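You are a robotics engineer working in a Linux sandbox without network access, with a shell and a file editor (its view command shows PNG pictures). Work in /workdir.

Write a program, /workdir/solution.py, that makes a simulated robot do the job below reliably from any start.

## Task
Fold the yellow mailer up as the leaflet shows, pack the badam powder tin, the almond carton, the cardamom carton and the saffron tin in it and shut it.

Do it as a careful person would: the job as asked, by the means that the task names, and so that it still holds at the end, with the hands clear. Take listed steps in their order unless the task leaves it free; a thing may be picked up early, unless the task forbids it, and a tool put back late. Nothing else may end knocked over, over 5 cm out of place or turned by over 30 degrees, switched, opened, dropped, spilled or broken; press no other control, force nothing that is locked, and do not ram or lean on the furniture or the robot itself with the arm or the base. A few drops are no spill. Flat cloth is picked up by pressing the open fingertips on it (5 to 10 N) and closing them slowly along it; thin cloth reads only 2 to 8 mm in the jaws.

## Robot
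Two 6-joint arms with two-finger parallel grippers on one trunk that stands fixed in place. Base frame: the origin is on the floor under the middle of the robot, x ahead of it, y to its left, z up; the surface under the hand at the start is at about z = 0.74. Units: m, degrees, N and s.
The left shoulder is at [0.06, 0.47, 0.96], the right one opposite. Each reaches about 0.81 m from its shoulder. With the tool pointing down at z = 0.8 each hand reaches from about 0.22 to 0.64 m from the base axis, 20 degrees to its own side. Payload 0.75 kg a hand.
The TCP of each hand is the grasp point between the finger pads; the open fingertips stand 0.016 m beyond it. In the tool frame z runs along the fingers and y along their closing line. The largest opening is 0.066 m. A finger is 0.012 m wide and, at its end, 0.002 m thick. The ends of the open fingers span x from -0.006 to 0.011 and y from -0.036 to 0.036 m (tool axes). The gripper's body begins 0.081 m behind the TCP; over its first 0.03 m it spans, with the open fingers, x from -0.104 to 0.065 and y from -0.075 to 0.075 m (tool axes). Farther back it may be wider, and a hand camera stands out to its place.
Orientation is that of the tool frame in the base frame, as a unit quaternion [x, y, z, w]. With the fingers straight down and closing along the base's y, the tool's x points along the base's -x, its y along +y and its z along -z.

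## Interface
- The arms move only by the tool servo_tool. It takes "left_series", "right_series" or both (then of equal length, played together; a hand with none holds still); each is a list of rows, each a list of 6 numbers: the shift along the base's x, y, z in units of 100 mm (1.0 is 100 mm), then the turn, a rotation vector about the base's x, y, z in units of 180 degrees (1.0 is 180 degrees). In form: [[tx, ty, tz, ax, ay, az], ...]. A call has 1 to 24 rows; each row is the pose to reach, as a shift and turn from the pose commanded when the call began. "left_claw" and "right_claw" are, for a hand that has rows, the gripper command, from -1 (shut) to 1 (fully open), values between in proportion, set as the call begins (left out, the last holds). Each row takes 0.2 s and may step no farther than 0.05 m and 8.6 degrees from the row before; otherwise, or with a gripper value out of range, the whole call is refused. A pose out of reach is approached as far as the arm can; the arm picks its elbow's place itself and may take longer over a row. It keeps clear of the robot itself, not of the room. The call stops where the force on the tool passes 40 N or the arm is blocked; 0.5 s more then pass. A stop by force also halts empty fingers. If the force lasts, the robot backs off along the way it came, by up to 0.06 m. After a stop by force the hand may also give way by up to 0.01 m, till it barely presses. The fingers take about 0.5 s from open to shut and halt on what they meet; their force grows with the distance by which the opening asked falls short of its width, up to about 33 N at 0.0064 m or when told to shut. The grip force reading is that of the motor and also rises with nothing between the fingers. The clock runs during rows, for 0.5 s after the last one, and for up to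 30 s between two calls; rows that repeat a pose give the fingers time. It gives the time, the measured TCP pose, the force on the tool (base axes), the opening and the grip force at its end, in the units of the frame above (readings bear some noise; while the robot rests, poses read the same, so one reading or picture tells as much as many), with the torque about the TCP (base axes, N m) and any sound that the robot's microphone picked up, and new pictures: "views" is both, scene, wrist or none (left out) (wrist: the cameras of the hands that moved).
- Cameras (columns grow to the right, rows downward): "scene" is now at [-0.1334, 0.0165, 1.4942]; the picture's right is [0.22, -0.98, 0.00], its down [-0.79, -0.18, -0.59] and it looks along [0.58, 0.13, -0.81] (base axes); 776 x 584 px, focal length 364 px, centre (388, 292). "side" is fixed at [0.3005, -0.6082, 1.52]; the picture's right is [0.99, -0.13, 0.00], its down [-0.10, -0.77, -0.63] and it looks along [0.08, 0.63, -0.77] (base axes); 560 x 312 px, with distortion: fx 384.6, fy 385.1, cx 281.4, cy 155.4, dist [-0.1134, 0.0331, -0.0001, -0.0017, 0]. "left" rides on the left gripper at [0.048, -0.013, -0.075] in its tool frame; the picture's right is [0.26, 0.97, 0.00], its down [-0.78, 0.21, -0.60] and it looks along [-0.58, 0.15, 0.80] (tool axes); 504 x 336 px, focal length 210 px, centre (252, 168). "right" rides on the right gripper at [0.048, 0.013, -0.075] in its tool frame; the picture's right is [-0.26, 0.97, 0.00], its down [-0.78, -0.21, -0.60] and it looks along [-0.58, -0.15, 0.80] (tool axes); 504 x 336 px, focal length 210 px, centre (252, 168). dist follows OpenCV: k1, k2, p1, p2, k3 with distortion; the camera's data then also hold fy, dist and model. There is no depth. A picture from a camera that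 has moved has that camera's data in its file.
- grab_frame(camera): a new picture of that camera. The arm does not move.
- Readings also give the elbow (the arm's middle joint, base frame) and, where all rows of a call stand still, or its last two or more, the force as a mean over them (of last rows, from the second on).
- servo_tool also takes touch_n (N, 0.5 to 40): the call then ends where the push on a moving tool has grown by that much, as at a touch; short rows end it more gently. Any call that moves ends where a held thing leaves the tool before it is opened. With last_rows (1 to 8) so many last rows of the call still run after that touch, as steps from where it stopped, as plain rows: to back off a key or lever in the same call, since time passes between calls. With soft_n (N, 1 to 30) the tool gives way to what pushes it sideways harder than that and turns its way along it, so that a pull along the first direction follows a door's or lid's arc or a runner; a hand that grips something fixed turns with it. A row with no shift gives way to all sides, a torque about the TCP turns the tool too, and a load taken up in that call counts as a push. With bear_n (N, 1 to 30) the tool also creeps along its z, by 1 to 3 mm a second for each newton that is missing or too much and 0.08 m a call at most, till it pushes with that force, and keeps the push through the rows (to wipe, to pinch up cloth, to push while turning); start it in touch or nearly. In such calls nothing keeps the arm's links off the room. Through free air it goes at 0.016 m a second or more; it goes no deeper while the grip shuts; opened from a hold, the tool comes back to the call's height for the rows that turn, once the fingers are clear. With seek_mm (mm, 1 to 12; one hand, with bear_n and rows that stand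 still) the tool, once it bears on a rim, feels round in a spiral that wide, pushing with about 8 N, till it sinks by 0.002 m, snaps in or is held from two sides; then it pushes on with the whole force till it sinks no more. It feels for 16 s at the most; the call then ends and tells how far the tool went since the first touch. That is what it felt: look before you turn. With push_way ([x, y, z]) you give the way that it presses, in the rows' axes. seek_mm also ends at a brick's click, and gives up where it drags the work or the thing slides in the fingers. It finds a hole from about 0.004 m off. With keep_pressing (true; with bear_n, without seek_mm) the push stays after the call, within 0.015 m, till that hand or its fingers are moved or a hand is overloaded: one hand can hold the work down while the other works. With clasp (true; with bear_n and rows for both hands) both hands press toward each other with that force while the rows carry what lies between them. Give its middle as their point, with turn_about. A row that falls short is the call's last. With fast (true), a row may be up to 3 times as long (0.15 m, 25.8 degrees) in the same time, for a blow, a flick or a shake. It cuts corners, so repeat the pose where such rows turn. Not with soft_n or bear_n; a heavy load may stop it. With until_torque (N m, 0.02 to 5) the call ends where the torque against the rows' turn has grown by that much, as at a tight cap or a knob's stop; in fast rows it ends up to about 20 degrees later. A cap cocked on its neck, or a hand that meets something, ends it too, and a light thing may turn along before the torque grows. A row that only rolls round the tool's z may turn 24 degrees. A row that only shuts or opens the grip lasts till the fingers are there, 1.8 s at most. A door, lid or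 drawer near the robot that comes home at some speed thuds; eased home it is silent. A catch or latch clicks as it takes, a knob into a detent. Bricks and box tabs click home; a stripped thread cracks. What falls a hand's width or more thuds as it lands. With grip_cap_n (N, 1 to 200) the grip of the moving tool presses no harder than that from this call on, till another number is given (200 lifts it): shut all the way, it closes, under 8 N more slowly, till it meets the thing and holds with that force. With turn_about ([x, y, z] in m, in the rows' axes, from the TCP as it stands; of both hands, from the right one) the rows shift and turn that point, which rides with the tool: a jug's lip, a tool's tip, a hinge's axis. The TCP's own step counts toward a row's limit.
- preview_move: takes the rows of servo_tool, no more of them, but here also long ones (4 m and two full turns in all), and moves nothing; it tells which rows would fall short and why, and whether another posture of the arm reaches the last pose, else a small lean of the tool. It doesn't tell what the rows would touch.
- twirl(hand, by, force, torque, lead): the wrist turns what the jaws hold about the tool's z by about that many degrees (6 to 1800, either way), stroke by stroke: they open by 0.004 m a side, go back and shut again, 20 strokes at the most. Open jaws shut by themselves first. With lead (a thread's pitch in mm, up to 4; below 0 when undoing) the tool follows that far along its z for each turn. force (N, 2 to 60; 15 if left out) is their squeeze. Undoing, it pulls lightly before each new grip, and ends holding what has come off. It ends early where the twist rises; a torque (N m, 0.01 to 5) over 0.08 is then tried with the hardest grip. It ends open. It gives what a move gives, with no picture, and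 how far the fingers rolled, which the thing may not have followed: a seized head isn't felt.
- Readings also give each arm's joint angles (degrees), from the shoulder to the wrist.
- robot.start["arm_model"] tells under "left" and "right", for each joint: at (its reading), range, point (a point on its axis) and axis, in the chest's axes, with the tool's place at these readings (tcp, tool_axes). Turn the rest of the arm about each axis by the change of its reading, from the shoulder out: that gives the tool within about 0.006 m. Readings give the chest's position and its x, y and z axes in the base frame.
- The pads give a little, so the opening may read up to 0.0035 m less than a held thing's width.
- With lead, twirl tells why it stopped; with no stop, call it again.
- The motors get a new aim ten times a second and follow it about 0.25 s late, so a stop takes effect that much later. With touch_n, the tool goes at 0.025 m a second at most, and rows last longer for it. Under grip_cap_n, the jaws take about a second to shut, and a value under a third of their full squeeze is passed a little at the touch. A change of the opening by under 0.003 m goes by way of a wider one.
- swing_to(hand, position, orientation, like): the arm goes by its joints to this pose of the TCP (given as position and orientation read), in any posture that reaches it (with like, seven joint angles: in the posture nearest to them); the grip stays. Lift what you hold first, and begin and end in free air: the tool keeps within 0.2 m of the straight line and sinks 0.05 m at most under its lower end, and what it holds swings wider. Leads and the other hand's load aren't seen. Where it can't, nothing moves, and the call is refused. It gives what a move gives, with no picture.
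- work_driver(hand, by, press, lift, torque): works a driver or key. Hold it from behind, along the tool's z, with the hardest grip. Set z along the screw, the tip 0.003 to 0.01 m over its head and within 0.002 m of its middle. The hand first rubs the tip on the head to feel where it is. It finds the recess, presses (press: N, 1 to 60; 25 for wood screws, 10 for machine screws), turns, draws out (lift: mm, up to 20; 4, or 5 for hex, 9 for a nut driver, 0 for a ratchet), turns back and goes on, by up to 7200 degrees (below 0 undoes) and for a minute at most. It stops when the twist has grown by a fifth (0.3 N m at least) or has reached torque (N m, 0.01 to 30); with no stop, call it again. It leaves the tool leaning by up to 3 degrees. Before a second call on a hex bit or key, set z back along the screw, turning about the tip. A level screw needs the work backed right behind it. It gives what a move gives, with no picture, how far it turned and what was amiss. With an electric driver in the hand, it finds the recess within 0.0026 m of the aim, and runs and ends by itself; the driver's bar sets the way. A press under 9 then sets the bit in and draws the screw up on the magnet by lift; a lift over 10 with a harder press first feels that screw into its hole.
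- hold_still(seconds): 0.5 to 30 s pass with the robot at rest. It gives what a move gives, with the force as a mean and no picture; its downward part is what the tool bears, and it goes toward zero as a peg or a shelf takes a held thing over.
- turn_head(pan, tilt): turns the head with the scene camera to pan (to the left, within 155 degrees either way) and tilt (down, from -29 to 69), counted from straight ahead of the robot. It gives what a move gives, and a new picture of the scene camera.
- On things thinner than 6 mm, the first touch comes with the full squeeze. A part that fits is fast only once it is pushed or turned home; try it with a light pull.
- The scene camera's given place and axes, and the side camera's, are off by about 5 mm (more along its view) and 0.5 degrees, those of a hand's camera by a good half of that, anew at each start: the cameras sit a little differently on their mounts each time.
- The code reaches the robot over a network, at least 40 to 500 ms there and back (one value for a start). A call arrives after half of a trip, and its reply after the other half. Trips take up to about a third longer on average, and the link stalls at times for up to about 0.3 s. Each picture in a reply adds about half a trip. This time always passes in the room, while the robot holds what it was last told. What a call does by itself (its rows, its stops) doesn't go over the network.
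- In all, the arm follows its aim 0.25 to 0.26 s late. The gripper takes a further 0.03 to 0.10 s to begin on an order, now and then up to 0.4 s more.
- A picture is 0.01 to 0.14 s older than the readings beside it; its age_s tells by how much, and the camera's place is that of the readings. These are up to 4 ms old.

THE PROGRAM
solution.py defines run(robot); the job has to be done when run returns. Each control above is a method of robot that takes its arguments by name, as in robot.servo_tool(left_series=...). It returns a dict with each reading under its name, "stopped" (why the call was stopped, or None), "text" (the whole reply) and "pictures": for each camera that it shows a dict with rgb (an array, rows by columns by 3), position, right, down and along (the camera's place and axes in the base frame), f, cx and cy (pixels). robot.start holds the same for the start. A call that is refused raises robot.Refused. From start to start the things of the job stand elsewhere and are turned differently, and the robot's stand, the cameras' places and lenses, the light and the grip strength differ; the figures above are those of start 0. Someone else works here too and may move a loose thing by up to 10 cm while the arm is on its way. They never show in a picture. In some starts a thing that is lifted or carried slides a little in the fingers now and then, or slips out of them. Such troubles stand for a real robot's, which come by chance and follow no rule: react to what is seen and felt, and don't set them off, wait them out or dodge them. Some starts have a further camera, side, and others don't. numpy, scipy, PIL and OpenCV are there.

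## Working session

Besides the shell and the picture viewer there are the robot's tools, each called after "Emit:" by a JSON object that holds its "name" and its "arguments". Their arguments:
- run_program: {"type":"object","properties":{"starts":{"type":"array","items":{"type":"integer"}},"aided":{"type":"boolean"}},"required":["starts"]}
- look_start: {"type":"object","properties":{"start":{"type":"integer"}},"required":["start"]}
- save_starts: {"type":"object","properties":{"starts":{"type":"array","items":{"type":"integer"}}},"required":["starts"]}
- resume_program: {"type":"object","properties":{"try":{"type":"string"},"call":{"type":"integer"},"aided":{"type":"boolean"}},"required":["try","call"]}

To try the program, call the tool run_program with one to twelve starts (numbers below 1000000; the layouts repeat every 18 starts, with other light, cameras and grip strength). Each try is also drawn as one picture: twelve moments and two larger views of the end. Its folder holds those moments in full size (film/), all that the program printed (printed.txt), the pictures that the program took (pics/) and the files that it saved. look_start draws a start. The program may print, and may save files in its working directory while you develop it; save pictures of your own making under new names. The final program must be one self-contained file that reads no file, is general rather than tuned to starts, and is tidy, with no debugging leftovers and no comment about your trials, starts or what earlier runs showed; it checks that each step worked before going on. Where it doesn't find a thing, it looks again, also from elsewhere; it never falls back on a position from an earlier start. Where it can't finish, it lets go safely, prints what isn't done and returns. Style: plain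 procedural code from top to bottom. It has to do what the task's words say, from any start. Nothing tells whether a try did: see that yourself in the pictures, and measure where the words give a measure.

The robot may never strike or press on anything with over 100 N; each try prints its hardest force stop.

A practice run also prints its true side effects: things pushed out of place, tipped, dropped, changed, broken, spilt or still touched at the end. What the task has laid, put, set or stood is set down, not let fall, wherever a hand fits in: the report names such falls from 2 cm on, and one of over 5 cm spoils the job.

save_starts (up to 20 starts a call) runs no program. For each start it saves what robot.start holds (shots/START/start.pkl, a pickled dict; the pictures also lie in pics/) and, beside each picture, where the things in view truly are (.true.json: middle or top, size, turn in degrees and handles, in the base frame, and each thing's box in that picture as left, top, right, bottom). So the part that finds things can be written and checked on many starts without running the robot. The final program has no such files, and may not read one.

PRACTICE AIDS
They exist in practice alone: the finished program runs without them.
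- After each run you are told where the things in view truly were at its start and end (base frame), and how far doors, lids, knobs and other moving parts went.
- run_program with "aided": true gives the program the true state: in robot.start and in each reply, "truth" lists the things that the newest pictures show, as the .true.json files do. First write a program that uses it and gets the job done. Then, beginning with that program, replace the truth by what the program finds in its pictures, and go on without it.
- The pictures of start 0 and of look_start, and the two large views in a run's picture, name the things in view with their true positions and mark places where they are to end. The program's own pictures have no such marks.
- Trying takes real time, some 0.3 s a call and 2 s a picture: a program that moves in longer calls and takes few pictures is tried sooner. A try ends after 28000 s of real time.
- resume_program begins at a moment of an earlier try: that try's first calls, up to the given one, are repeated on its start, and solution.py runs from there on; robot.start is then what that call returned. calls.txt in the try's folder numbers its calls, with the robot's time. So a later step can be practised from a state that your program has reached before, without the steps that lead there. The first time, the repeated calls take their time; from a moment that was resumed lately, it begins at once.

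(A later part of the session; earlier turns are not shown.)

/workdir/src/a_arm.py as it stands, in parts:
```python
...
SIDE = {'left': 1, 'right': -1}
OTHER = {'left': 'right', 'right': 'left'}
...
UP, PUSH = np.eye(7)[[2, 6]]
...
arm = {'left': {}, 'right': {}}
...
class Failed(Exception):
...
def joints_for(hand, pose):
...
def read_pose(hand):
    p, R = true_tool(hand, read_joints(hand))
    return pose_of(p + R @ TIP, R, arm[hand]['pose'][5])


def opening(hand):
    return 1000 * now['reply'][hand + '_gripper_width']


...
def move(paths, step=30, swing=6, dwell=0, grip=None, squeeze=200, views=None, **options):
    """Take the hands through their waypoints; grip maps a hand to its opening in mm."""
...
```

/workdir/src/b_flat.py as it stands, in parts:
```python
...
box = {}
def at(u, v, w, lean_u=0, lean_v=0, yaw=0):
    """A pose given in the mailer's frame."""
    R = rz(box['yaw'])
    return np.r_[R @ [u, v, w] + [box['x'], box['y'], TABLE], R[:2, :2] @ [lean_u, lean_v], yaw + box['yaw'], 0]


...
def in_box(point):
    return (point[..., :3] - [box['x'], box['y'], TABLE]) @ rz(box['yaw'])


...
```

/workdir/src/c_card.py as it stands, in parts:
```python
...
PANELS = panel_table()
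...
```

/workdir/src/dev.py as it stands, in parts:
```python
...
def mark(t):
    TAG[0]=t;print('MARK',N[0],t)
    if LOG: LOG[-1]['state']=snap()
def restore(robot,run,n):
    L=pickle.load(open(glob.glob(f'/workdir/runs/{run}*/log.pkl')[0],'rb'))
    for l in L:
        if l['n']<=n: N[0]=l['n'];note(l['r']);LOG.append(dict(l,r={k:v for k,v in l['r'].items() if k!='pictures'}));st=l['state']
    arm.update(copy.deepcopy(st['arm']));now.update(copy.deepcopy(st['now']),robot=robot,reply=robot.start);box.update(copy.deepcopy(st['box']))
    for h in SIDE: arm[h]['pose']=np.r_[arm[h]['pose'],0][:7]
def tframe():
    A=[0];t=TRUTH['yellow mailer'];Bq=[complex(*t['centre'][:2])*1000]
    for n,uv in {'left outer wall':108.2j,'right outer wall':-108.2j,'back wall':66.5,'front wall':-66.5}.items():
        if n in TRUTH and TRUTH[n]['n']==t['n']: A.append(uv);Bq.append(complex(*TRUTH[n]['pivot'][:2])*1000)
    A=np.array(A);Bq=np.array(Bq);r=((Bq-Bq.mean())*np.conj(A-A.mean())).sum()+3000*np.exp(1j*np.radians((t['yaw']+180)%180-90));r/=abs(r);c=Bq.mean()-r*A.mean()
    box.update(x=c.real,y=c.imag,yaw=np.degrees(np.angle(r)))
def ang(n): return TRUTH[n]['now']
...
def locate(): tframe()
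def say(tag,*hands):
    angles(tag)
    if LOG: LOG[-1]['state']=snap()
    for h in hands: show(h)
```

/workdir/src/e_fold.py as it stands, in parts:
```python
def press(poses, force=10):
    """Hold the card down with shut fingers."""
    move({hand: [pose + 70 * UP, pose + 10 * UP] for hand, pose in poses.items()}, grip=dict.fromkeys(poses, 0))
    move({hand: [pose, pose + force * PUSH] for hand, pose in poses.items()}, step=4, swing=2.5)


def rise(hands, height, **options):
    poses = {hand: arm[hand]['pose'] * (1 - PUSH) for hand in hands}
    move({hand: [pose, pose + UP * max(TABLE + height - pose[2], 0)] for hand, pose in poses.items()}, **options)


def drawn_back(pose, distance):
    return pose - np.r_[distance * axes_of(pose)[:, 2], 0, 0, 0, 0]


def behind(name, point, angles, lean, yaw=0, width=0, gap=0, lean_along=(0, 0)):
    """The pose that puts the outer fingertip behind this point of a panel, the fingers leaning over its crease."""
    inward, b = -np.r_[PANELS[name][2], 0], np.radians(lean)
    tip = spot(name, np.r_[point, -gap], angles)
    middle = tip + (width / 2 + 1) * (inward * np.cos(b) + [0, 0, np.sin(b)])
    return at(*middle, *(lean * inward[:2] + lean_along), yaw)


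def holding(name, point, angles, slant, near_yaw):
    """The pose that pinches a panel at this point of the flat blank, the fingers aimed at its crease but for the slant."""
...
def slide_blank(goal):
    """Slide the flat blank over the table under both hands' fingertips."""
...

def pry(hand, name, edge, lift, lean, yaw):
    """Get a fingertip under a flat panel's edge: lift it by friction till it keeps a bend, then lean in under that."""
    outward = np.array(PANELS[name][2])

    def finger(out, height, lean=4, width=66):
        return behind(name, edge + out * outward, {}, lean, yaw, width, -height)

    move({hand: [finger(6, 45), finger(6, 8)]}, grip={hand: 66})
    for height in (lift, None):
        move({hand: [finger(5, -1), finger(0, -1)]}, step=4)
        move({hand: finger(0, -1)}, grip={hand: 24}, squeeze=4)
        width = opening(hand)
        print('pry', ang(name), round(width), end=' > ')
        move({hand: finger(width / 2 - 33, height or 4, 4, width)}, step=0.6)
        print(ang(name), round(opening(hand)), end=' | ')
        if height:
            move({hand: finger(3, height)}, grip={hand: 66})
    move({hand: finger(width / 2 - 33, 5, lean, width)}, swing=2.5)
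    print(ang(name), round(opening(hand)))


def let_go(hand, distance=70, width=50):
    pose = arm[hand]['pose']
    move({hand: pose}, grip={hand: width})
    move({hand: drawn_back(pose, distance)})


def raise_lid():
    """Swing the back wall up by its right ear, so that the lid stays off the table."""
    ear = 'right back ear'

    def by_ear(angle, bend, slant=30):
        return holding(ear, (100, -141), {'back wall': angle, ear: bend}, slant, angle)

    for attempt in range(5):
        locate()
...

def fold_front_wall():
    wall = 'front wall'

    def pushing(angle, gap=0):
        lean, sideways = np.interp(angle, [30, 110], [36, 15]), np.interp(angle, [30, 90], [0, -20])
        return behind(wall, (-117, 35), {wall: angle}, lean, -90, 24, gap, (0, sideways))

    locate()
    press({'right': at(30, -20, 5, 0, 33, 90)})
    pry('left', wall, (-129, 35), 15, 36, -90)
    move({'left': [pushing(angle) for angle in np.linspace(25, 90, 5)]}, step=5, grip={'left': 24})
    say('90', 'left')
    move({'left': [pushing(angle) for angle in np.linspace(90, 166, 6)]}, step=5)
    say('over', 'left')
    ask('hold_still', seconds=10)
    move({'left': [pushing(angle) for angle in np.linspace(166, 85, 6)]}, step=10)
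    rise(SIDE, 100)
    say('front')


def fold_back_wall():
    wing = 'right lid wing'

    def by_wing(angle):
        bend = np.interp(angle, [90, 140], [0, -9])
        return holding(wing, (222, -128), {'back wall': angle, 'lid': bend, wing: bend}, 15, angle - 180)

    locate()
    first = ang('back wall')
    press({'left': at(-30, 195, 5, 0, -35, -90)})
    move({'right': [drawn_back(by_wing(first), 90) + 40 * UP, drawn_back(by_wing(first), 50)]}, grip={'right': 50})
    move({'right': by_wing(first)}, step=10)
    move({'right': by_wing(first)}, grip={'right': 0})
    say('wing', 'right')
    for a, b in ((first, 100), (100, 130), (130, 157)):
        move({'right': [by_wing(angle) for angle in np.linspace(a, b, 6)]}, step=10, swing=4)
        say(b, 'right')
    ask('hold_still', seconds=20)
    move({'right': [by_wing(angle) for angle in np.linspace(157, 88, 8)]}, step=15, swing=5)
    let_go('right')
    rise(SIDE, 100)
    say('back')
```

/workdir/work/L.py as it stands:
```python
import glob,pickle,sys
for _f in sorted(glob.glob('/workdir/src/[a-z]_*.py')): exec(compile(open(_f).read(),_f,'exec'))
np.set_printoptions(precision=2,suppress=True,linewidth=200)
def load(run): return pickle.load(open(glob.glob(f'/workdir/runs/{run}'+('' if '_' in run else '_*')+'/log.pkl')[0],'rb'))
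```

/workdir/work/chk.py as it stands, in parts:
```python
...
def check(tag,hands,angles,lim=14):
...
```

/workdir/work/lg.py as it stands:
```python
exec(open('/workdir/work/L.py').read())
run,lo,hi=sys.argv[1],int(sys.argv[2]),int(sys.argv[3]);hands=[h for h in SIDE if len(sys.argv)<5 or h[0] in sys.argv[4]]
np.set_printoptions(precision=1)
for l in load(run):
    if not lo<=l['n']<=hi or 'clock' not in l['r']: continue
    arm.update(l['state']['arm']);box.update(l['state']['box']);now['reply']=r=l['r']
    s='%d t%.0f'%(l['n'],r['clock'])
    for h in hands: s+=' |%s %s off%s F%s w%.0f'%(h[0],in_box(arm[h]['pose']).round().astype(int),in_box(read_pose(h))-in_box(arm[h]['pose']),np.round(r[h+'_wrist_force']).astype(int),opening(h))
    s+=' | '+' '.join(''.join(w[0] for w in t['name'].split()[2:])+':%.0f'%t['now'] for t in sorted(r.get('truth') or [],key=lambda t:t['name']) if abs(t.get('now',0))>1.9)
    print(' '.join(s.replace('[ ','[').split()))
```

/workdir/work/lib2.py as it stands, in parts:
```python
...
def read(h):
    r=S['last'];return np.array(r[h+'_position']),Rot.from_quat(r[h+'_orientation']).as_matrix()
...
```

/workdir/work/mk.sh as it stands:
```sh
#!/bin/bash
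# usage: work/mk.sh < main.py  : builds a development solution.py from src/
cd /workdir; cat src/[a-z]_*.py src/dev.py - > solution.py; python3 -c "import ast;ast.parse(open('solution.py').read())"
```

Emit:
{"name": "resume_program", "arguments": {"try": "037_start1", "call": 45, "aided": true}}

```text
start 1: the program ran to its end; ended at 288 s after 65 calls; force stops 0; side effects: gift box left inner is still touched; picture: runs/038_start1/film.png
truly, at the start (base frame, m): yellow mailer middle [0.33, -0.029, 0.741], turned -90.0 degrees; badam powder tin middle [0.447, 0.238, 0.753], turned -17.0 degrees; yellow mailer inside top [0.334, -0.029, 0.743], turned -90.0 degrees; almond carton middle [0.295, 0.334, 0.75], turned -36.0 degrees; cardamom carton middle [0.445, -0.321, 0.749], turned 63.0 degrees; saffron tin middle [0.508, -0.227, 0.748], turned -90.0 degrees; yellow mailer left inner wall middle [0.331, 0.18, 0.741], turned to 0.0 degrees (shut 90.0, open 0.0); yellow mailer left wall top middle [0.331, 0.146, 0.741], turned to 0.0 degrees (shut 90.0, open 0.0); yellow mailer left outer wall middle [0.331, 0.111, 0.741], turned to 0.0 degrees (shut 90.0, open 0.0); yellow mailer left back ear middle [0.428, 0.105, 0.741], turned to 0.0 degrees (shut 90.0, open 0.0); yellow mailer right outer wall middle [0.33, -0.169, 0.741], turned to 0.0 degrees (shut 90.0, open 0.0); yellow mailer right wall top middle [0.33, -0.204, 0.741], turned to 0.0 degrees (shut 90.0, open 0.0); yellow mailer left front ear middle [0.234, 0.106, 0.741], turned to -0.0 degrees (shut 90.0, open 0.0); yellow mailer right front ear middle [0.233, -0.164, 0.741], turned to -0.0 degrees (shut 90.0, open 0.0); yellow mailer left lid wing middle [0.527, 0.091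, 0.741], turned to 0.0 degrees (shut 90.0, open 0.0); yellow mailer right inner wall middle [0.33, -0.238, 0.741], turned to 0.0 degrees (shut 90.0, open 0.0)
truly, at the end (base frame, m): yellow mailer middle [0.39, -0.002, 0.742], turned -90.0 degrees; badam powder tin middle [0.59, 0.261, 0.753], turned -13.0 degrees; yellow mailer inside top [0.394, -0.002, 0.743], turned -90.0 degrees; almond carton middle [0.295, 0.334, 0.75], turned -36.0 degrees; cardamom carton middle [0.579, -0.352, 0.749], turned 0.0 degrees; saffron tin middle [0.588, -0.262, 0.748], turned -89.0 degrees; yellow mailer left inner wall middle [0.39, 0.208, 0.741], turned to 0.3 degrees (shut 90.0, open 0.0); yellow mailer left wall top middle [0.39, 0.173, 0.741], turned to -0.2 degrees (shut 90.0, open 0.0); yellow mailer left outer wall middle [0.39, 0.138, 0.741], turned to -0.0 degrees (shut 90.0, open 0.0); yellow mailer left front ear middle [0.293, 0.133, 0.742], turned to 0.0 degrees (shut 90.0, open 0.0); yellow mailer right outer wall middle [0.39, -0.142, 0.742], turned to 0.1 degrees (shut 90.0, open 0.0); yellow mailer right wall top middle [0.39, -0.176, 0.742], turned to -0.1 degrees (shut 90.0, open 0.0); yellow mailer left back ear middle [0.481, 0.133, 0.76], turned to 0.1 degrees (shut 90.0, open 0.0); yellow mailer right back ear middle [0.479, -0.136, 0.762], turned to 6.0 degrees (shut 90.0, open 0.0); yellow mailer right front ear middle [0.294, -0.136, 0.742], turned to 0.0 degrees (shut 90.0, open 0.0); yellow mailer right inner wall middle [0.39, -0.211, 0.742], turned to -0.1 degrees (shut 90.0, open 0.0)
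truly, parts that move: yellow mailer left inner wall turns from 90 (shut) to 0 (open) degrees: 0 at the start, 0 to 0.3 on the way, 0.3 at the end; yellow mailer left wall top turns from 90 (shut) to 0 (open) degrees: 0 at the start, -0.2 to 0 on the way, -0.2 at the end; yellow mailer left outer wall turns from 90 (shut) to 0 (open) degrees: 0 at the start, 0 to 0.2 on the way, -0 at the end; yellow mailer left back ear turns from 90 (shut) to 0 (open) degrees: 0 at the start, 0 to 0.1 on the way, 0.1 at the end; yellow mailer right outer wall turns from 90 (shut) to 0 (open) degrees: 0 at the start, 0 to 0.8 on the way, 0.1 at the end; yellow mailer right wall top turns from 90 (shut) to 0 (open) degrees: 0 at the start, -0.1 to 0 on the way, -0.1 at the end; yellow mailer left front ear turns from 90 (shut) to 0 (open) degrees: -0 at the start, -0 to -0 on the way, 0 at the end; yellow mailer right front ear turns from 90 (shut) to 0 (open) degrees: -0 at the start, -0 to -0 on the way, 0 at the end
pry 0.0 62 > 5.3 62 | pry -0.1 61 > 0.7 61 | 1.1 46
  58 missed box 341 -11 742 0 0 
58  r [ 100. -132.   26.] off [ 1.7  0.5 -0.9] F [2. 1. 3.] w 0.0
pry 0.0 64 > 4.3 59 | pry 0.5 61 > 3.4 61 | 20.4 33
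  79 swung box 342 -13 741 0 0 bw:98 rbe:-8
79  r [  66. -141.   35.] off [ 3.1 -1.2 -2.4] F [-4. -1. -2.] w 2.0
MARK 82 lid raised
  82  box 342 -12 741 0 0 bw:41 rbe:6
MARK 87 slid
pry -0.0 56 > 1.1 23 | pry -0.0 48 > -0.0 32 | -0.0 23
  100 90 box 424 -1 741 -1 0 bw:37 rbe:6
100  l [-56.  35.  56.] off [ 0.1 -1.   0.5] F [  6. -12.  -6.] w 23.3
  101 over box 424 -1 741 -1 0 bw:37 rbe:6
101  l [-5. 35. 18.] off [ 2.1 -2.5  3. ] F [-8.  9.  5.] w 23.3
  104 front box 424 -2 741 -1 0 bw:37 rbe:6
MARK 104 front
MARK 108 slid
ERR the right hand cannot reach [ 599. -214.  890.  -17.   79. -131.    0.]
```

```bash
cd /workdir; python3 work/lg.py 038 88 99; python3 work/lg.py 038 47 57 r;python3 work/lg.py 038 61 71 r
```

```text
88 t221 |l [12 92 90] off[3.7 -0.1 1.4] F[0 0 -7] w0 |r [30 -20 15] off[0.3 0. 0.2] F[-12 -11 5] w0 | bw:37 rbe:6
89 t223 |l [12 92 90] off[4.2 -0.5 2.5] F[1 -2 -6] w0 |r [30 -20 5] off[2.3 2.3 1.2] F[-11 -10 25] w0 | bw:37 rbe:6
90 t225 |l [-101 35 10] off[1. -2.6 0.9] F[1 -2 4] w66 |r [30 -20 5] off[2.3 2.4 1.2] F[-11 -11 23] w0 | bw:37 rbe:6
91 t226 |l [-95 35 1] off[-1.1 -4. 1.5] F[-8 12 3] w66 |r [30 -20 5] off[2.4 2.4 1.1] F[-10 -9 23] w0 | bw:37 rbe:6
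92 t232 |l [-95 35 1] off[-4.5 -4.7 0.6] F[-10 11 4] w56 |r [30 -20 5] off[3.1 2.4 1. ] F[-5 -5 23] w0 | bw:37 rbe:6
93 t236 |l [-95 35 9] off[2.4 -3.1 1.7] F[3 -5 -6] w32 |r [30 -20 5] off[4.1 2.3 1.3] F[-4 -6 23] w0 | bw:37 rbe:6
94 t239 |l [-95 35 17] off[3.4 -3.8 1.8] F[4 -7 -7] w23 |r [30 -20 5] off[4.1 2.3 1.3] F[-3 -5 23] w0 | bw:37 rbe:6
95 t240 |l [-98 35 17] off[1.5 -1.5 0.3] F[ 7 -10 -6] w66 |r [30 -20 5] off[4.1 2.3 1.3] F[-3 -5 23] w0 | bw:37 rbe:6
96 t242 |l [-95 35 1] off[2.3 -2.3 2.8] F[-8 13 4] w66 |r [30 -20 5] off[4.1 2.4 1.3] F[-4 -5 22] w0 | bw:37 rbe:6
97 t248 |l [-95 35 1] off[-5. -4.9 0.6] F[-6 0 4] w48 |r [30 -20 5] off[4.9 2.1 1.1] F[-2 -3 21] w0 | bw:37 rbe:6
98 t250 |l [-95 35 6] off[2.3 -3.5 2. ] F[3 -7 -6] w32 |r [30 -20 5] off[5.2 2. 1.2] F[0 -2 21] w0 | bw:37 rbe:6
99 t254 |l [-100 35 20] off[0.6 -2.8 0.8] F[0 0 4] w23 |r [30 -20 5] off[5.2 2.1 1.2] F[0 -1 21] w0 | bw:37 rbe:6
47 t118 |r [ 0 -200 110] off[0. 0.2 -0.4] F[4 3 -3] w66 |
48 t120 |r [ 99 -138 10] off[-1.5 -1. -3.3] F[-10 -8 4] w66 |
49 t121 |r [ 99 -132 1] off[3.5 -2.1 0.5] F[-15 -14 5] w66 |
50 t127 |r [ 99 -132 1] off[4.3 -4.2 0.1] F[-12 -13 7] w62 |
51 t130 |r [ 99 -132 9] off[3.9 -4.1 -2.3] F[1 -4 -8] w62 | rbe:5
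52 t131 |r [ 99 -135 9] off[2.7 2.3 1.2] F[15 12 -5] w66 |
53 t132 |r [ 99 -132 1] off[3.7 -1.7 3.5] F[-15 -16 8] w66 |
54 t138 |r [ 99 -132 1] off[4.6 -3.5 2.7] F[-9 -11 10] w61 |
55 t140 |r [ 99 -132 6] off[4.8 -3.6 -1.3] F[12 4 -7] w61 |
56 t145 |r [ 99 -140 26] off[4.2 -0.4 -0.3] F[3 2 4] w46 |
57 t146 |r [100 -132 26] off[2.7 0.8 -0.3] F[-1 1 4] w25 |
61 t153 |r [ 99 -131 60] off[2.4 -0.5 0.6] F[9 4 -8] w66 |
62 t156 |r [ 99 -138 10] off[2. 1.2 -0.7] F[1 0 3] w66 |
63 t157 |r [ 99 -132 1] off[2.7 -1.7 0.4] F[-16 -14 5] w66 |
64 t163 |r [ 99 -132 1] off[3.2 -2.5 0.3] F[-11 -11 7] w64 |
65 t166 |r [ 99 -132 9] off[4.9 -4.8 -3.4] F[7 -1 -8] w59 | rbe:4
66 t167 |r [ 99 -135 9] off[3. 2.3 1.1] F[13 12 -6] w66 |
67 t169 |r [ 99 -132 1] off[2.8 -1.7 0.8] F[-15 -15 7] w66 |
68 t174 |r [ 99 -132 1] off[3.8 -3.3 0.4] F[-14 -14 8] w61 |
69 t177 |r [ 99 -132 6] off[4.6 -3.1 -1.7] F[8 3 -6] w61 | rbe:3
70 t181 |r [ 99 -140 26] off[3.7 -1.3 -1.4] F[2 1 2] w33 | rbe:20
71 t182 |r [100 -132 26] off[4. -1.5 -0.5] F[2 1 3] w13 | rbe:33
```

```bash
cd /workdir; work/mk.sh <<'E'
def main(robot):
    restore(robot,'038',89);tframe();h='left';name='front wall'
    def trial(v,lean,cap,over,z=-1):
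        tframe();edge=np.array([-129,v]);o=np.array([-1,0])
        f=lambda out,height,w=66:behind(name,edge+out*o,{},lean,-90,w,-height)
        move({h:[f(6,20),f(6,6)]},grip={h:66})
        move({h:[f(5,z),f(0,z)]},step=4)
        e=read_pose(h)-arm[h]['pose'];z0=z+e[2]
        if z0>0: z-=z0+.3;move({h:f(0,z)},step=1)
        z1=z+(read_pose(h)-arm[h]['pose'])[2]
        if cap: move({h:f(0,z)},grip={h:40},squeeze=cap)
        else: move({h:f(-over,z)},step=2)
        w=opening(h);e=in_box(read_pose(h))-in_box(arm[h]['pose']);out=w/2-33-over
        move({h:f(out,8,w)},step=.6)
        print(v,lean,cap,over,'z %.1f %.1f %.1f'%(z0,z1,z+e[2]),'out %.1f'%(out-e[0]),'w %.0f > %.0f'%(w,opening(h)),'ang',ang(name),'x %.0f'%box['x'],end=' ')
        move({h:f(6,8)},grip={h:66});print('rest',ang(name))
    for a in ((35,4,4,0),(35,12,4,0),(35,12,3,0),(35,4,3,0),(35,12,0,6),(35,4,0,6),(20,12,4,0),(20,20,4,0),(60,12,4,0),(60,12,0,6),(35,12,6,0),(35,-4,4,0)): trial(*a)
E
```

```text
(no output)
```

Emit:
{"name": "resume_program", "arguments": {"try": "038_start1", "call": 89, "aided": true}}

```text
start 1: the program ran to its end; ended at 377 s after 73 calls; force stops 0; side effects: gift box is still touched; picture: runs/039_start1/film.png
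truly, at the start (base frame, m): yellow mailer middle [0.33, -0.029, 0.741], turned -90.0 degrees; badam powder tin middle [0.447, 0.238, 0.753], turned -17.0 degrees; yellow mailer inside top [0.334, -0.029, 0.743], turned -90.0 degrees; almond carton middle [0.295, 0.334, 0.75], turned -36.0 degrees; cardamom carton middle [0.445, -0.321, 0.749], turned 63.0 degrees; saffron tin middle [0.508, -0.227, 0.748], turned -90.0 degrees; yellow mailer left inner wall middle [0.331, 0.18, 0.741], turned to 0.0 degrees (shut 90.0, open 0.0); yellow mailer left wall top middle [0.331, 0.146, 0.741], turned to 0.0 degrees (shut 90.0, open 0.0); yellow mailer left outer wall middle [0.331, 0.111, 0.741], turned to 0.0 degrees (shut 90.0, open 0.0); yellow mailer left back ear middle [0.428, 0.105, 0.741], turned to 0.0 degrees (shut 90.0, open 0.0); yellow mailer right outer wall middle [0.33, -0.169, 0.741], turned to 0.0 degrees (shut 90.0, open 0.0); yellow mailer right wall top middle [0.33, -0.204, 0.741], turned to 0.0 degrees (shut 90.0, open 0.0); yellow mailer left front ear middle [0.234, 0.106, 0.741], turned to -0.0 degrees (shut 90.0, open 0.0); yellow mailer right front ear middle [0.233, -0.164, 0.741], turned to -0.0 degrees (shut 90.0, open 0.0); yellow mailer left lid wing middle [0.527, 0.091, 0.741], turned to 0.0 degrees (shut 90.0, open 0.0); yellow mailer right inner wall middle [0.33, -0.238, 0.741], turned to 0.0 degrees (shut 90.0, open 0.0)
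truly, at the end (base frame, m): yellow mailer middle [0.429, -0.002, 0.741], turned -92.0 degrees; badam powder tin middle [0.59, 0.261, 0.753], turned -13.0 degrees; yellow mailer inside top [0.433, -0.002, 0.743], turned -92.0 degrees; almond carton middle [0.295, 0.334, 0.75], turned -36.0 degrees; cardamom carton middle [0.579, -0.352, 0.749], turned 0.0 degrees; saffron tin middle [0.588, -0.262, 0.748], turned -89.0 degrees; yellow mailer front wall middle [0.331, 0.001, 0.742], turned to 1.1 degrees (shut 90.0, open 0.0); yellow mailer back wall middle [0.52, -0.004, 0.761], turned to 37.5 degrees (shut 90.0, open 0.0); yellow mailer left front ear middle [0.335, 0.135, 0.742], turned to 0.0 degrees (shut 90.0, open 0.0); yellow mailer right outer wall middle [0.425, -0.142, 0.742], turned to 0.8 degrees (shut 90.0, open 0.0); yellow mailer right back ear middle [0.513, -0.139, 0.762], turned to 5.9 degrees (shut 90.0, open 0.0); yellow mailer left outer wall middle [0.432, 0.138, 0.742], turned to 0.3 degrees (shut 90.0, open 0.0); yellow mailer right wall top middle [0.424, -0.177, 0.742], turned to -0.1 degrees (shut 90.0, open 0.0); yellow mailer lid middle [0.597, -0.007, 0.819], turned to -0.7 degrees (shut 90.0, open 0.0); yellow mailer right front ear middle [0.328, -0.134, 0.742], turned to 0.0 degrees (shut 90.0, open 0.0); yellow mailer left back ear middle [0.523, 0.13, 0.76], turned to 0.0 degrees (shut 90.0, open 0.0)
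truly, parts that move: yellow mailer left inner wall turns from 90 (shut) to 0 (open) degrees: 0 at the start, 0 to 0 on the way, -0 at the end; yellow mailer left wall top turns from 90 (shut) to 0 (open) degrees: 0 at the start, -0.2 to 0 on the way, -0.2 at the end; yellow mailer left outer wall turns from 90 (shut) to 0 (open) degrees: 0 at the start, 0 to 0.3 on the way, 0.3 at the end; yellow mailer left back ear turns from 90 (shut) to 0 (open) degrees: 0 at the start, 0 to 0.1 on the way, 0 at the end; yellow mailer right outer wall turns from 90 (shut) to 0 (open) degrees: 0 at the start, 0 to 0.8 on the way, 0.8 at the end; yellow mailer right wall top turns from 90 (shut) to 0 (open) degrees: 0 at the start, -0.1 to 0 on the way, -0.1 at the end; yellow mailer left front ear turns from 90 (shut) to 0 (open) degrees: -0 at the start, -0 to -0 on the way, 0 at the end; yellow mailer right front ear turns from 90 (shut) to 0 (open) degrees: -0 at the start, -0 to -0 on the way, 0 at the end
35 4 4 0 z 0.5 0.2 -0.9 out 0.3 w 59 > 52 ang 4.6 x 418 rest 0.6
35 12 4 0 z 0.2 0.2 -2.2 out -0.0 w 54 > 40 ang 1.0 x 421 rest 1.0
35 12 3 0 z 0.8 -0.0 -1.6 out 0.2 w 57 > 41 ang 1.3 x 422 rest 1.2
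35 4 3 0 z 0.6 0.6 -0.8 out 1.0 w 62 > 56 ang 4.2 x 423 rest 0.7
35 12 0 6 z 0.4 0.2 -0.6 out 0.9 w 66 > 66 ang 4.4 x 423 rest 0.7
35 4 0 6 z 0.2 0.2 -0.6 out 1.0 w 66 > 66 ang 4.5 x 423 rest 0.8
20 12 4 0 z 0.0 -0.1 -1.5 out 0.9 w 58 > 40 ang 1.1 x 423 rest 1.1
20 20 4 0 z 1.0 0.9 -2.1 out 0.4 w 55 > 41 ang 0.4 x 424 rest 0.4
60 12 4 0 z 1.2 -0.0 -1.4 out -0.0 w 57 > 43 ang 0.9 x 425 rest 0.9
60 12 0 6 z 1.4 -0.3 -0.4 out 0.8 w 66 > 66 ang 0.9 x 426 rest 0.9
35 12 6 0 z 1.2 0.2 -2.3 out -0.2 w 49 > 40 ang 1.1 x 426 rest 1.1
35 -4 4 0 z 6.4 6.5 5.6 out -25.3 w 40 > 40 ang 1.1 x 429 rest 1.1
```

```bash
cd /workdir; work/mk.sh <<'E'
def main(robot):
    restore(robot,'038',89);tframe();h='left';name='front wall'
    def trial(v,lean,over,top,step=.6):
        tframe();edge=np.array([-129,v]);o=np.array([-1,0])
        f=lambda out,height,l=lean:behind(name,edge+out*o,{},l,-90,66,-height)
        move({h:[f(6,20),f(6,6)]},grip={h:66})
        print(v,lean,over,top,step,end=' : ')
        for last in (0,1):
            z=-1.3
            move({h:[f(5,z),f(-over,z)]},step=3)
            e=in_box(read_pose(h))-in_box(arm[h]['pose'])
            print('[%.1f z %.1f out %.1f'%(ang(name),z+e[2],-over-e[0]),end=' ')
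            move({h:f(-over,6)},step=step);print(ang(name),end='] ')
            if not last: move({h:f(5,6)})
        move({h:f(-over,6,top)},swing=2.5);print('rot',ang(name),end=' ')
        move({h:f(-over-2,6,top)});print(ang(name),'x %.0f'%box['x'])
        move({h:[f(6,8,30),f(6,20,0),f(-15,20,0),f(-15,1,0)]},step=10);move({h:f(-15,20,0)})
    for a in ((35,4,5,38),(35,2,5,38),(35,4,3,38),(35,4,8,38),(60,4,5,38),(20,4,5,38),(35,8,5,38),(35,4,5,38,1.5),(35,4,5,38),(35,2,3,38,1.5)): trial(*a)
E
```

```text
(no output)
```

Emit:
{"name": "resume_program", "arguments": {"try": "038_start1", "call": 89, "aided": true}}

```text
start 1: the program ran to its end; ended at 419 s after 100 calls; force stops 0; side effects: gift box is still touched; picture: runs/040_start1/film.png
truly, at the start (base frame, m): yellow mailer middle [0.33, -0.029, 0.741], turned -90.0 degrees; badam powder tin middle [0.447, 0.238, 0.753], turned -17.0 degrees; yellow mailer inside top [0.334, -0.029, 0.743], turned -90.0 degrees; almond carton middle [0.295, 0.334, 0.75], turned -36.0 degrees; cardamom carton middle [0.445, -0.321, 0.749], turned 63.0 degrees; saffron tin middle [0.508, -0.227, 0.748], turned -90.0 degrees; yellow mailer left inner wall middle [0.331, 0.18, 0.741], turned to 0.0 degrees (shut 90.0, open 0.0); yellow mailer left wall top middle [0.331, 0.146, 0.741], turned to 0.0 degrees (shut 90.0, open 0.0); yellow mailer left outer wall middle [0.331, 0.111, 0.741], turned to 0.0 degrees (shut 90.0, open 0.0); yellow mailer left back ear middle [0.428, 0.105, 0.741], turned to 0.0 degrees (shut 90.0, open 0.0); yellow mailer right outer wall middle [0.33, -0.169, 0.741], turned to 0.0 degrees (shut 90.0, open 0.0); yellow mailer right wall top middle [0.33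, -0.204, 0.741], turned to 0.0 degrees (shut 90.0, open 0.0); yellow mailer left front ear middle [0.234, 0.106, 0.741], turned to -0.0 degrees (shut 90.0, open 0.0); yellow mailer right front ear middle [0.233, -0.164, 0.741], turned to -0.0 degrees (shut 90.0, open 0.0); yellow mailer left lid wing middle [0.527, 0.091, 0.741], turned to 0.0 degrees (shut 90.0, open 0.0); yellow mailer right inner wall middle [0.33, -0.238, 0.741], turned to 0.0 degrees (shut 90.0, open 0.0)
truly, at the end (base frame, m): yellow mailer middle [0.422, -0.001, 0.741], turned -90.0 degrees; badam powder tin middle [0.59, 0.261, 0.753], turned -13.0 degrees; yellow mailer inside top [0.426, -0.001, 0.743], turned -90.0 degrees; almond carton middle [0.295, 0.334, 0.75], turned -36.0 degrees; cardamom carton middle [0.579, -0.352, 0.749], turned 0.0 degrees; saffron tin middle [0.588, -0.262, 0.748], turned -89.0 degrees; yellow mailer front wall middle [0.324, -0.001, 0.742], turned to 0.5 degrees (shut 90.0, open 0.0); yellow mailer back wall middle [0.514, -0.002, 0.761], turned to 37.0 degrees (shut 90.0, open 0.0); yellow mailer left front ear middle [0.326, 0.134, 0.742], turned to 0.0 degrees (shut 90.0, open 0.0); yellow mailer right outer wall middle [0.421, -0.141, 0.742], turned to 0.0 degrees (shut 90.0, open 0.0); yellow mailer right back ear middle [0.51, -0.136, 0.762], turned to 5.9 degrees (shut 90.0, open 0.0); yellow mailer left outer wall middle [0.422, 0.139, 0.742], turned to 0.0 degrees (shut 90.0, open 0.0); yellow mailer lid middle [0.591, -0.002, 0.818], turned to -0.7 degrees (shut 90.0, open 0.0); yellow mailer right wall top middle [0.421, -0.176, 0.742], turned to -0.0 degrees (shut 90.0, open 0.0); yellow mailer left wall top middle [0.423, 0.174, 0.742],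 turned to -0.0 degrees (shut 90.0, open 0.0); yellow mailer right front ear middle [0.324, -0.136, 0.742], turned to 0.0 degrees (shut 90.0, open 0.0)
truly, parts that move: yellow mailer left inner wall turns from 90 (shut) to 0 (open) degrees: 0 at the start, 0 to 0 on the way, -0 at the end; yellow mailer left wall top turns from 90 (shut) to 0 (open) degrees: 0 at the start, 0 to 0 on the way, -0 at the end; yellow mailer left outer wall turns from 90 (shut) to 0 (open) degrees: 0 at the start, 0 to 0 on the way, 0 at the end; yellow mailer left back ear turns from 90 (shut) to 0 (open) degrees: 0 at the start, 0 to 0.1 on the way, 0 at the end; yellow mailer right outer wall turns from 90 (shut) to 0 (open) degrees: 0 at the start, 0 to 0 on the way, 0 at the end; yellow mailer right wall top turns from 90 (shut) to 0 (open) degrees: 0 at the start, 0 to 0 on the way, -0 at the end; yellow mailer left front ear turns from 90 (shut) to 0 (open) degrees: -0 at the start, -0 to -0 on the way, 0 at the end; yellow mailer right front ear turns from 90 (shut) to 0 (open) degrees: -0 at the start, -0 to -0 on the way, 0 at the end
35 4 5 38 0.6 : [-0.0 z -0.2 out 0.9 3.2] [-0.0 z -0.7 out 0.3 3.4] rot 1.0 1.0 x 418
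35 2 5 38 0.6 : [-0.0 z -0.1 out 1.1 2.9] [0.1 z -0.4 out 0.7 3.1] rot 1.2 1.2 x 419
35 4 3 38 0.6 : [0.2 z -0.7 out 1.1 3.6] [0.7 z 0.0 out 1.2 3.7] rot 1.1 1.1 x 420
35 4 8 38 0.6 : [-0.0 z -1.2 out 0.8 2.3] [0.3 z -0.6 out 0.6 2.9] rot 5.4 4.8 x 420
60 4 5 38 0.6 : [0.1 z -0.9 out 1.2 2.8] [0.3 z -0.8 out 0.8 3.0] rot 5.5 5.3 x 421
20 4 5 38 0.6 : [-0.0 z -0.0 out 0.9 1.2] [-0.0 z -0.8 out 0.7 3.5] rot 1.1 1.1 x 421
35 8 5 38 0.6 : [-0.0 z -0.6 out 1.4 2.4] [0.7 z -0.7 out 1.1 3.9] rot 5.8 5.3 x 421
35 4 5 38 1.5 : [-0.0 z -0.4 out 1.1 2.9] [0.6 z -0.8 out 0.8 3.6] rot 6.3 5.4 x 421
35 4 5 38 0.6 : [0.0 z -0.9 out 0.9 2.9] [0.3 z -0.8 out 0.8 3.8] rot 5.9 5.2 x 421
35 2 3 38 1.5 : [0.4 z -0.4 out 1.2 3.4] [0.0 z -0.3 out 1.1 0.8] rot 0.8 0.8 x 422
```

```bash
cd /workdir; work/mk.sh <<'E'
def main(robot):
    restore(robot,'038',89);tframe();h='left'
    def trial(name,edge,yaw,lean,over,step):
        tframe();edge=np.array(edge);o=np.array(PANELS[name][2]);L=(edge-PANELS[name][1])@o
        f=lambda out,height,l=lean:behind(name,edge+out*o,{},l,yaw,66,-height)
        move({h:[f(6,40),f(6,6)]},grip={h:66})
        print(name[:9],edge,lean,over,step,end=' : ')
        z=-1.5+max(ang(name)-1,0)
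        move({h:[f(5,z),f(-over,z)]},step=3)
        e=in_box(read_pose(h))-in_box(arm[h]['pose'])
        print('[%.1f z %.1f]'%(ang(name),z+e[2]),end=' ')
        for z in (8,14,20,26):
            move({h:f(-over-L+np.sqrt(L*L-z*z),z)},step=step);print(round(ang(name)),end=' ')
            if ang(name)<z-8: break
        move({h:f(5,z)});print('rest',ang(name))
        move({h:[f(6,30,0),f(-15,30,0),f(-15,1,0)]},step=10,dwell=10);move({h:f(-15,30,0)})
    F=('front wall',(-129,35),-90);E=('left front ear',(-95,166.2),0)
    for a in (F+(4,6,1.5),E+(4,6,1.5),F+(10,6,1.5),E+(10,6,1.5),F+(10,6,.6),E+(10,6,.6),F+(14,9,3),E+(14,9,3)): trial(*a)
E
```

```text
(no output)
```

Emit:
{"name": "resume_program", "arguments": {"try": "038_start1", "call": 89, "aided": true}}

```text
start 1: the program ran to its end; ended at 360 s after 64 calls; force stops 0; side effects: gift box is still touched; picture: runs/041_start1/film.png
truly, at the start (base frame, m): yellow mailer middle [0.33, -0.029, 0.741], turned -90.0 degrees; badam powder tin middle [0.447, 0.238, 0.753], turned -17.0 degrees; yellow mailer inside top [0.334, -0.029, 0.743], turned -90.0 degrees; almond carton middle [0.295, 0.334, 0.75], turned -36.0 degrees; cardamom carton middle [0.445, -0.321, 0.749], turned 63.0 degrees; saffron tin middle [0.508, -0.227, 0.748], turned -90.0 degrees; yellow mailer left inner wall middle [0.331, 0.18, 0.741], turned to 0.0 degrees (shut 90.0, open 0.0); yellow mailer left wall top middle [0.331, 0.146, 0.741], turned to 0.0 degrees (shut 90.0, open 0.0); yellow mailer left outer wall middle [0.331, 0.111, 0.741], turned to 0.0 degrees (shut 90.0, open 0.0); yellow mailer left back ear middle [0.428, 0.105, 0.741], turned to 0.0 degrees (shut 90.0, open 0.0);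 yellow mailer right outer wall middle [0.33, -0.169, 0.741], turned to 0.0 degrees (shut 90.0, open 0.0); yellow mailer right wall top middle [0.33, -0.204, 0.741], turned to 0.0 degrees (shut 90.0, open 0.0); yellow mailer left front ear middle [0.234, 0.106, 0.741], turned to -0.0 degrees (shut 90.0, open 0.0); yellow mailer right front ear middle [0.233, -0.164, 0.741], turned to -0.0 degrees (shut 90.0, open 0.0); yellow mailer left lid wing middle [0.527, 0.091, 0.741], turned to 0.0 degrees (shut 90.0, open 0.0); yellow mailer right inner wall middle [0.33, -0.238, 0.741], turned to 0.0 degrees (shut 90.0, open 0.0)
truly, at the end (base frame, m): yellow mailer middle [0.422, -0.003, 0.741], turned -89.0 degrees; badam powder tin middle [0.59, 0.261, 0.753], turned -13.0 degrees; yellow mailer inside top [0.426, -0.003, 0.743], turned -89.0 degrees; almond carton middle [0.295, 0.334, 0.75], turned -36.0 degrees; cardamom carton middle [0.579, -0.352, 0.749], turned 0.0 degrees; saffron tin middle [0.588, -0.262, 0.748], turned -89.0 degrees; yellow mailer left front ear middle [0.322, 0.129, 0.745], turned to 7.3 degrees (shut 90.0, open 0.0); yellow mailer back wall middle [0.513, -0.001, 0.761], turned to 37.0 degrees (shut 90.0, open 0.0); yellow mailer left outer wall middle [0.418, 0.137, 0.742], turned to 0.0 degrees (shut 90.0, open 0.0); yellow mailer right outer wall middle [0.425, -0.143, 0.742], turned to 0.0 degrees (shut 90.0, open 0.0); yellow mailer right back ear middle [0.514, -0.136, 0.762], turned to 6.0 degrees (shut 90.0, open 0.0); yellow mailer front wall middle [0.324, -0.006, 0.741], turned to -0.0 degrees (shut 90.0, open 0.0); yellow mailer left inner wall middle [0.417, 0.206, 0.742], turned to -0.0 degrees (shut 90.0, open 0.0); yellow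 mailer lid middle [0.591, 0.001, 0.818], turned to -0.7 degrees (shut 90.0, open 0.0); yellow mailer right wall top middle [0.426, -0.178, 0.742], turned to -0.0 degrees (shut 90.0, open 0.0); yellow mailer right front ear middle [0.328, -0.14, 0.741], turned to 0.0 degrees (shut 90.0, open 0.0)
truly, parts that move: yellow mailer left inner wall turns from 90 (shut) to 0 (open) degrees: 0 at the start, 0 to 0 on the way, -0 at the end; yellow mailer left wall top turns from 90 (shut) to 0 (open) degrees: 0 at the start, 0 to 0 on the way, -0 at the end; yellow mailer left outer wall turns from 90 (shut) to 0 (open) degrees: 0 at the start, 0 to 0.1 on the way, 0 at the end; yellow mailer left back ear turns from 90 (shut) to 0 (open) degrees: 0 at the start, 0 to 0.1 on the way, 0.1 at the end; yellow mailer right outer wall turns from 90 (shut) to 0 (open) degrees: 0 at the start, 0 to 0 on the way, 0 at the end; yellow mailer right wall top turns from 90 (shut) to 0 (open) degrees: 0 at the start, 0 to 0 on the way, -0 at the end; yellow mailer left front ear turns from 90 (shut) to 0 (open) degrees: -0 at the start, -0.1 to 32.8 on the way, 7.3 at the end; yellow mailer right front ear turns from 90 (shut) to 0 (open) degrees: -0 at the start, -0 to -0 on the way, 0 at the end
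front wal [-129   35] 4 6 1.5 : [-0.0 z -0.7] 5 0 rest 0.4
left fron [-95.  166.2] 4 6 1.5 : [-0.0 z -0.8] 4 9 15 22 rest 4.6
front wal [-129   35] 10 6 1.5 : [-0.0 z -0.6] 1 1 rest 1.0
left fron [-95.  166.2] 10 6 1.5 : [1.8 z -0.6] 5 11 17 23 rest 6.0
front wal [-129   35] 10 6 0.6 : [-0.0 z -0.2] 1 1 rest 1.0
left fron [-95.  166.2] 10 6 0.6 : [3.2 z 0.4] 6 12 17 24 rest 7.0
front wal [-129   35] 14 9 3 : [-0.0 z -0.7] 4 1 rest 0.6
left fron [-95.  166.2] 14 9 3 : [1.9 z -0.5] 4 10 17 33 rest 11.8
```

```bash
cd /workdir
cat > work/t.py <<'E'
exec(open('/workdir/work/L.py').read());exec(open('/workdir/work/chk.py').read())
F='front wall';B='back wall';E='left front ear'
for cx in (340,425):
  box.update(x=cx,y=0,yaw=0)
  for sl in (0,-12):
    print(cx,sl)
    for th,e in ((0,42),(25,40),(45,35),(55,35)):
        A={F:th,E:e,B:37};p=holding(E,(-100,141),A,sl,th);q=joints_for('left',p)
        check((th,None if q is None else q[3:].round()),{'left':(p,3),'right':(at(-10, -20, 4, 0, 25, 90),0)},A)
E
python3 work/t.py
```

```text
340 0
(0, array([124.,  40., -75.])) l.fing-lfe:0 l.cam-plate:-4
(25, array([ 90.,  52., -35.])) l.fing-lfe:0
(45, array([ 84.,  67., -19.])) l.fing-lfe:0 l.rail-table:12 l.brk-table:-8
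(55, array([ 81.,  73., -10.])) l.fing-lfe:0 l.rail-table:12 l.brk-table:-25
340 -12
(0, array([ 96.,  45., -56.])) l.fing-lfe:0 l.cam-plate:14
(25, array([ 78.,  63., -28.])) l.fing-lfe:0 l.rail-table:12 l.brk-table:14
(45, array([ 78.,  79., -17.])) l.fing-lfe:0 l.rail-table:-4 l.brk-table:-31
(55, array([78., 85., -9.])) l.fing-lfe:0 l.rail-table:-6 l.brk-table:-49
425 0
(0, array([101.,  39., -59.])) l.fing-lfe:0
(25, array([ 76.,  56., -22.])) l.fing-lfe:0
(45, array([74., 71., -7.])) l.fing-lfe:0 l.rail-table:12 l.brk-table:-8
(55, array([73., 78.,  3.])) l.fing-lfe:0 l.rail-table:12 l.brk-table:-25
425 -12
(0, array([ 79.,  48., -42.])) l.fing-lfe:0
(25, array([ 69.,  69., -17.])) l.fing-lfe:0 l.rail-table:12 l.brk-table:14
(45, array([72., 84., -5.])) l.fing-lfe:0 l.rail-table:-4 l.brk-table:-31
(55, array([73., 91.,  4.])) l.fing-lfe:0 l.rail-table:-6 l.brk-table:-49
```

```bash
cd /workdir; python3 - <<'E'
s=open('src/e_fold.py').read()
a=s.index('def pry(');b=s.index('def let_go(');c=s.index('def raise_lid(');d=s.index('def fold_front_wall(')
s=s[:a]+'''def scoop(hand, name, edge):
    """Press the outer fingertip on a flat side panel's edge, lift it, and lean the hand till the card rides up the finger."""
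    def finger(out, height, lean=10):
        return behind(name, np.add(edge, [0, SIDE[hand] * out]), {}, lean, 0, 48, -height)

    move({hand: [finger(6, 60), finger(6, 8)]}, grip={hand: 48})
    move({hand: [finger(5, -1.5), finger(-6, -1.5)]}, step=3)
    move({hand: [finger(-7, 10), finger(-10, 22, 14)]}, step=1.5)
    print('scoop', ang(name), end=' ')
    move({hand: finger(-17, 28, 32)}, step=1.5, swing=3)
    print(ang(name))


'''+s[b:c]+'''def swing_by_ear(hand, end, holder, slant, steps):
    """Swing the front or back wall up by its ear, through steps of the wall's and the ear's angle."""
    wall, ear = f'{end} wall', f'{hand} {end} ear'
    u, s = 100 * PANELS[wall][2][0], SIDE[hand]

    def by_ear(angle, bend):
        return holding(ear, (u, 141 * s), {wall: angle, ear: bend}, slant, angle)

    for attempt in range(5):
        locate()
        try:
            press({OTHER[hand]: at(*holder)})
            scoop(hand, ear, (0.96 * u, 166.2 * s))
            move({hand: by_ear(0, 42)}, step=4)
            move({hand: by_ear(0, 42)}, grip={hand: 0})
            if 1.2 < opening(hand) < 5:
                break
        except Failed:
            pass
        say('missed', hand)
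        rise(SIDE, 60, grip={hand: 48})
    else:
        raise Failed(f'the {ear} could not be picked up')
    say('pinched', hand)
    move({hand: [by_ear(*step) for step in steps]}, step=4, swing=3, dwell=10)
    say('swung', hand)
    let_go(hand, 80)
    rise(SIDE, 100)


'''+s[d:]
s=s.replace("""    pry('left', wall, (-129, 35), 15, 36, -90)
""","""    under = [behind(wall, (u, 35), {}, 30, -90, 24, -height) for u, height in ((-139, 70), (-139, 15), (-138, 4), (-121, 4))]
    move({'left': under[:2]}, grip={'left': 24})
    move({'left': under[2:]}, step=3)
    say('under', 'left')
""").replace("drawn_back(by_wing(first), 90) + 40 * UP","drawn_back(by_wing(first), 70) + 40 * UP")
open('src/e_fold.py','w').write(s)
E
work/mk.sh <<'E'
def main(robot):
    restore(robot,'037',45);tframe()
    swing_by_ear('right','back',(10,-10,5,32,-12,-90),30,((20, 40), (40, 32), (60, 20), (80, 5), (102, -9)));mark('lid raised');say('')
    locate();slide_blank((435,0,0));mark('slid')
    swing_by_ear('left','front',(-30,-20,4,0,25,90),8,((18,42),(38,44)));mark('front raised');say('')
    fold_front_wall();mark('front')
    locate();slide_blank((350,0,0));mark('slid')
    fold_back_wall();mark('back')
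E
```

```text
(no output)
```

Emit:
{"name": "resume_program", "arguments": {"try": "037_start1", "call": 45, "aided": true}}

```text
start 1: the program ran to its end; ended at 218 s after 43 calls; force stops 0; side effects: gift box is still touched; picture: runs/042_start1/film.png
truly, at the start (base frame, m): yellow mailer middle [0.33, -0.029, 0.741], turned -90.0 degrees; badam powder tin middle [0.447, 0.238, 0.753], turned -17.0 degrees; yellow mailer inside top [0.334, -0.029, 0.743], turned -90.0 degrees; almond carton middle [0.295, 0.334, 0.75], turned -36.0 degrees; cardamom carton middle [0.445, -0.321, 0.749], turned 63.0 degrees; saffron tin middle [0.508, -0.227, 0.748], turned -90.0 degrees; yellow mailer left inner wall middle [0.331, 0.18, 0.741], turned to 0.0 degrees (shut 90.0, open 0.0); yellow mailer left wall top middle [0.331, 0.146, 0.741], turned to 0.0 degrees (shut 90.0, open 0.0); yellow mailer left outer wall middle [0.331, 0.111, 0.741], turned to 0.0 degrees (shut 90.0, open 0.0); yellow mailer left back ear middle [0.428, 0.105, 0.741], turned to 0.0 degrees (shut 90.0, open 0.0); yellow mailer right outer wall middle [0.33, -0.169, 0.741], turned to 0.0 degrees (shut 90.0, open 0.0); yellow mailer right wall top middle [0.33, -0.204, 0.741], turned to 0.0 degrees (shut 90.0, open 0.0); yellow mailer left front ear middle [0.234, 0.106, 0.741], turned to -0.0 degrees (shut 90.0, open 0.0); yellow mailer right front ear middle [0.233, -0.164, 0.741], turned to -0.0 degrees (shut 90.0, open 0.0); yellow mailer left lid wing middle [0.527, 0.091, 0.741], turned to 0.0 degrees (shut 90.0, open 0.0); yellow mailer right inner wall middle [0.33, -0.238, 0.741], turned to 0.0 degrees (shut 90.0, open 0.0)
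truly, at the end (base frame, m): yellow mailer middle [0.423, 0.0, 0.741], turned -86.0 degrees; badam powder tin middle [0.59, 0.261, 0.753], turned -13.0 degrees; yellow mailer inside top [0.427, 0.0, 0.743], turned -86.0 degrees; almond carton middle [0.295, 0.334, 0.75], turned -36.0 degrees; cardamom carton middle [0.579, -0.352, 0.749], turned 0.0 degrees; saffron tin middle [0.588, -0.262, 0.748], turned -89.0 degrees; yellow mailer back wall middle [0.513, 0.006, 0.762], turned to 39.9 degrees (shut 90.0, open 0.0); yellow mailer front wall middle [0.326, -0.006, 0.75], turned to 16.4 degrees (shut 90.0, open 0.0); yellow mailer right outer wall middle [0.432, -0.14, 0.741], turned to 0.0 degrees (shut 90.0, open 0.0); yellow mailer right back ear middle [0.52, -0.129, 0.762], turned to 3.8 degrees (shut 90.0, open 0.0); yellow mailer left front ear middle [0.322, 0.126, 0.761], turned to 22.2 degrees (shut 90.0, open 0.0); yellow mailer lid middle [0.588, 0.011, 0.823], turned to -0.7 degrees (shut 90.0, open 0.0); yellow mailer right wall top middle [0.434, -0.175, 0.742], turned to 0.0 degrees (shut 90.0, open 0.0); yellow mailer right front ear middle [0.336, -0.141, 0.75], turned to 0.0 degrees (shut 90.0, open 0.0); yellow mailer left back ear middle [0.503, 0.14, 0.761], turned to 0.3 degrees (shut 90.0, open 0.0); yellow mailer left outer wall middle [0.414, 0.139, 0.741], turned to 0.0 degrees (shut 90.0, open 0.0)
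truly, parts that move: yellow mailer left inner wall turns from 90 (shut) to 0 (open) degrees: 0 at the start, 0 to 0 on the way, -0 at the end; yellow mailer left wall top turns from 90 (shut) to 0 (open) degrees: 0 at the start, -0.1 to 0 on the way, 0 at the end; yellow mailer left outer wall turns from 90 (shut) to 0 (open) degrees: 0 at the start, 0 to 0.5 on the way, 0 at the end; yellow mailer left back ear turns from 90 (shut) to 0 (open) degrees: 0 at the start, 0 to 0.3 on the way, 0.3 at the end; yellow mailer right outer wall turns from 90 (shut) to 0 (open) degrees: 0 at the start, 0 to 0.4 on the way, 0 at the end; yellow mailer right wall top turns from 90 (shut) to 0 (open) degrees: 0 at the start, 0 to 0 on the way, 0 at the end; yellow mailer left front ear turns from 90 (shut) to 0 (open) degrees: -0 at the start, -0 to 44.5 on the way, 22.2 at the end; yellow mailer right front ear turns from 90 (shut) to 0 (open) degrees: -0 at the start, -0 to 0.1 on the way, 0 at the end
scoop 19.0 27.6
  53 missed box 342 -6 741 5 0 rbe:11
53  r [ 100. -132.   26.] off [ 3.9 -1.2  0.2] F [-13.  -6.   5.] w 0.0
scoop 29.4 35.5
  62 pinched box 342 -6 741 5 0 rbe:41
62  r [ 100. -132.   26.] off [ 2.9 -0.4  0.1] F [-9. -3.  3.] w 1.7
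  65 swung box 342 -6 741 5 0 bw:100 rbe:-9
65  r [  65. -141.   35.] off [ 1.8 -0.4  2.2] F [ 7.  1. -6.] w 2.0
MARK 68 lid raised
  68  box 342 -6 741 5 0 bw:44 rbe:4
MARK 73 slid
scoop 15.6 35.7
  81 pinched box 423 0 741 4 0 bw:40 lfe:42 rbe:4
81  l [-100.  132.   26.] off [ 1.1 -0.1 -0.7] F [-0. -1.  5.] w 2.0
  82 swung box 423 0 741 4 0 bw:40 fw:36 lfe:44 rbe:4
82  l [-77. 131.  42.] off [-0.1 -0.3 -0.3] F [-10.   4.   5.] w 2.0
MARK 85 front raised
  85  box 422 -1 741 4 0 bw:40 fw:16 lfe:22 rbe:4
88 left hand out of reach, approached as far as the arm can row 23 (row 23: the arm would meet the robot's body; short by 0.005 m and 0.0 degrees)
ERR a pose was out of reach
```

```bash
cd /workdir; python3 - <<'E'
s=open('src/e_fold.py').read()
s=s.replace("{}, 30, -90, 24, -height) for u, height in ((-139, 70), (-139, 15), (-138, 4), (-121, 4))","{}, 22, -90, 24, -height) for u, height in ((-134, 70), (-134, 25), (-130, 4), (-119, 5))")
s=s.replace("np.interp(angle, [30, 110], [36, 15])","np.interp(angle, [25, 45, 110], [25, 30, 15])")
open('src/e_fold.py','w').write(s)
E
work/mk.sh <<'E'
def main(robot):
    restore(robot,'042',85);tframe()
    fold_front_wall();mark('front')
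    locate();slide_blank((345,0,0));mark('slid')
    fold_back_wall();mark('back')
E
```

```text
(no output)
```

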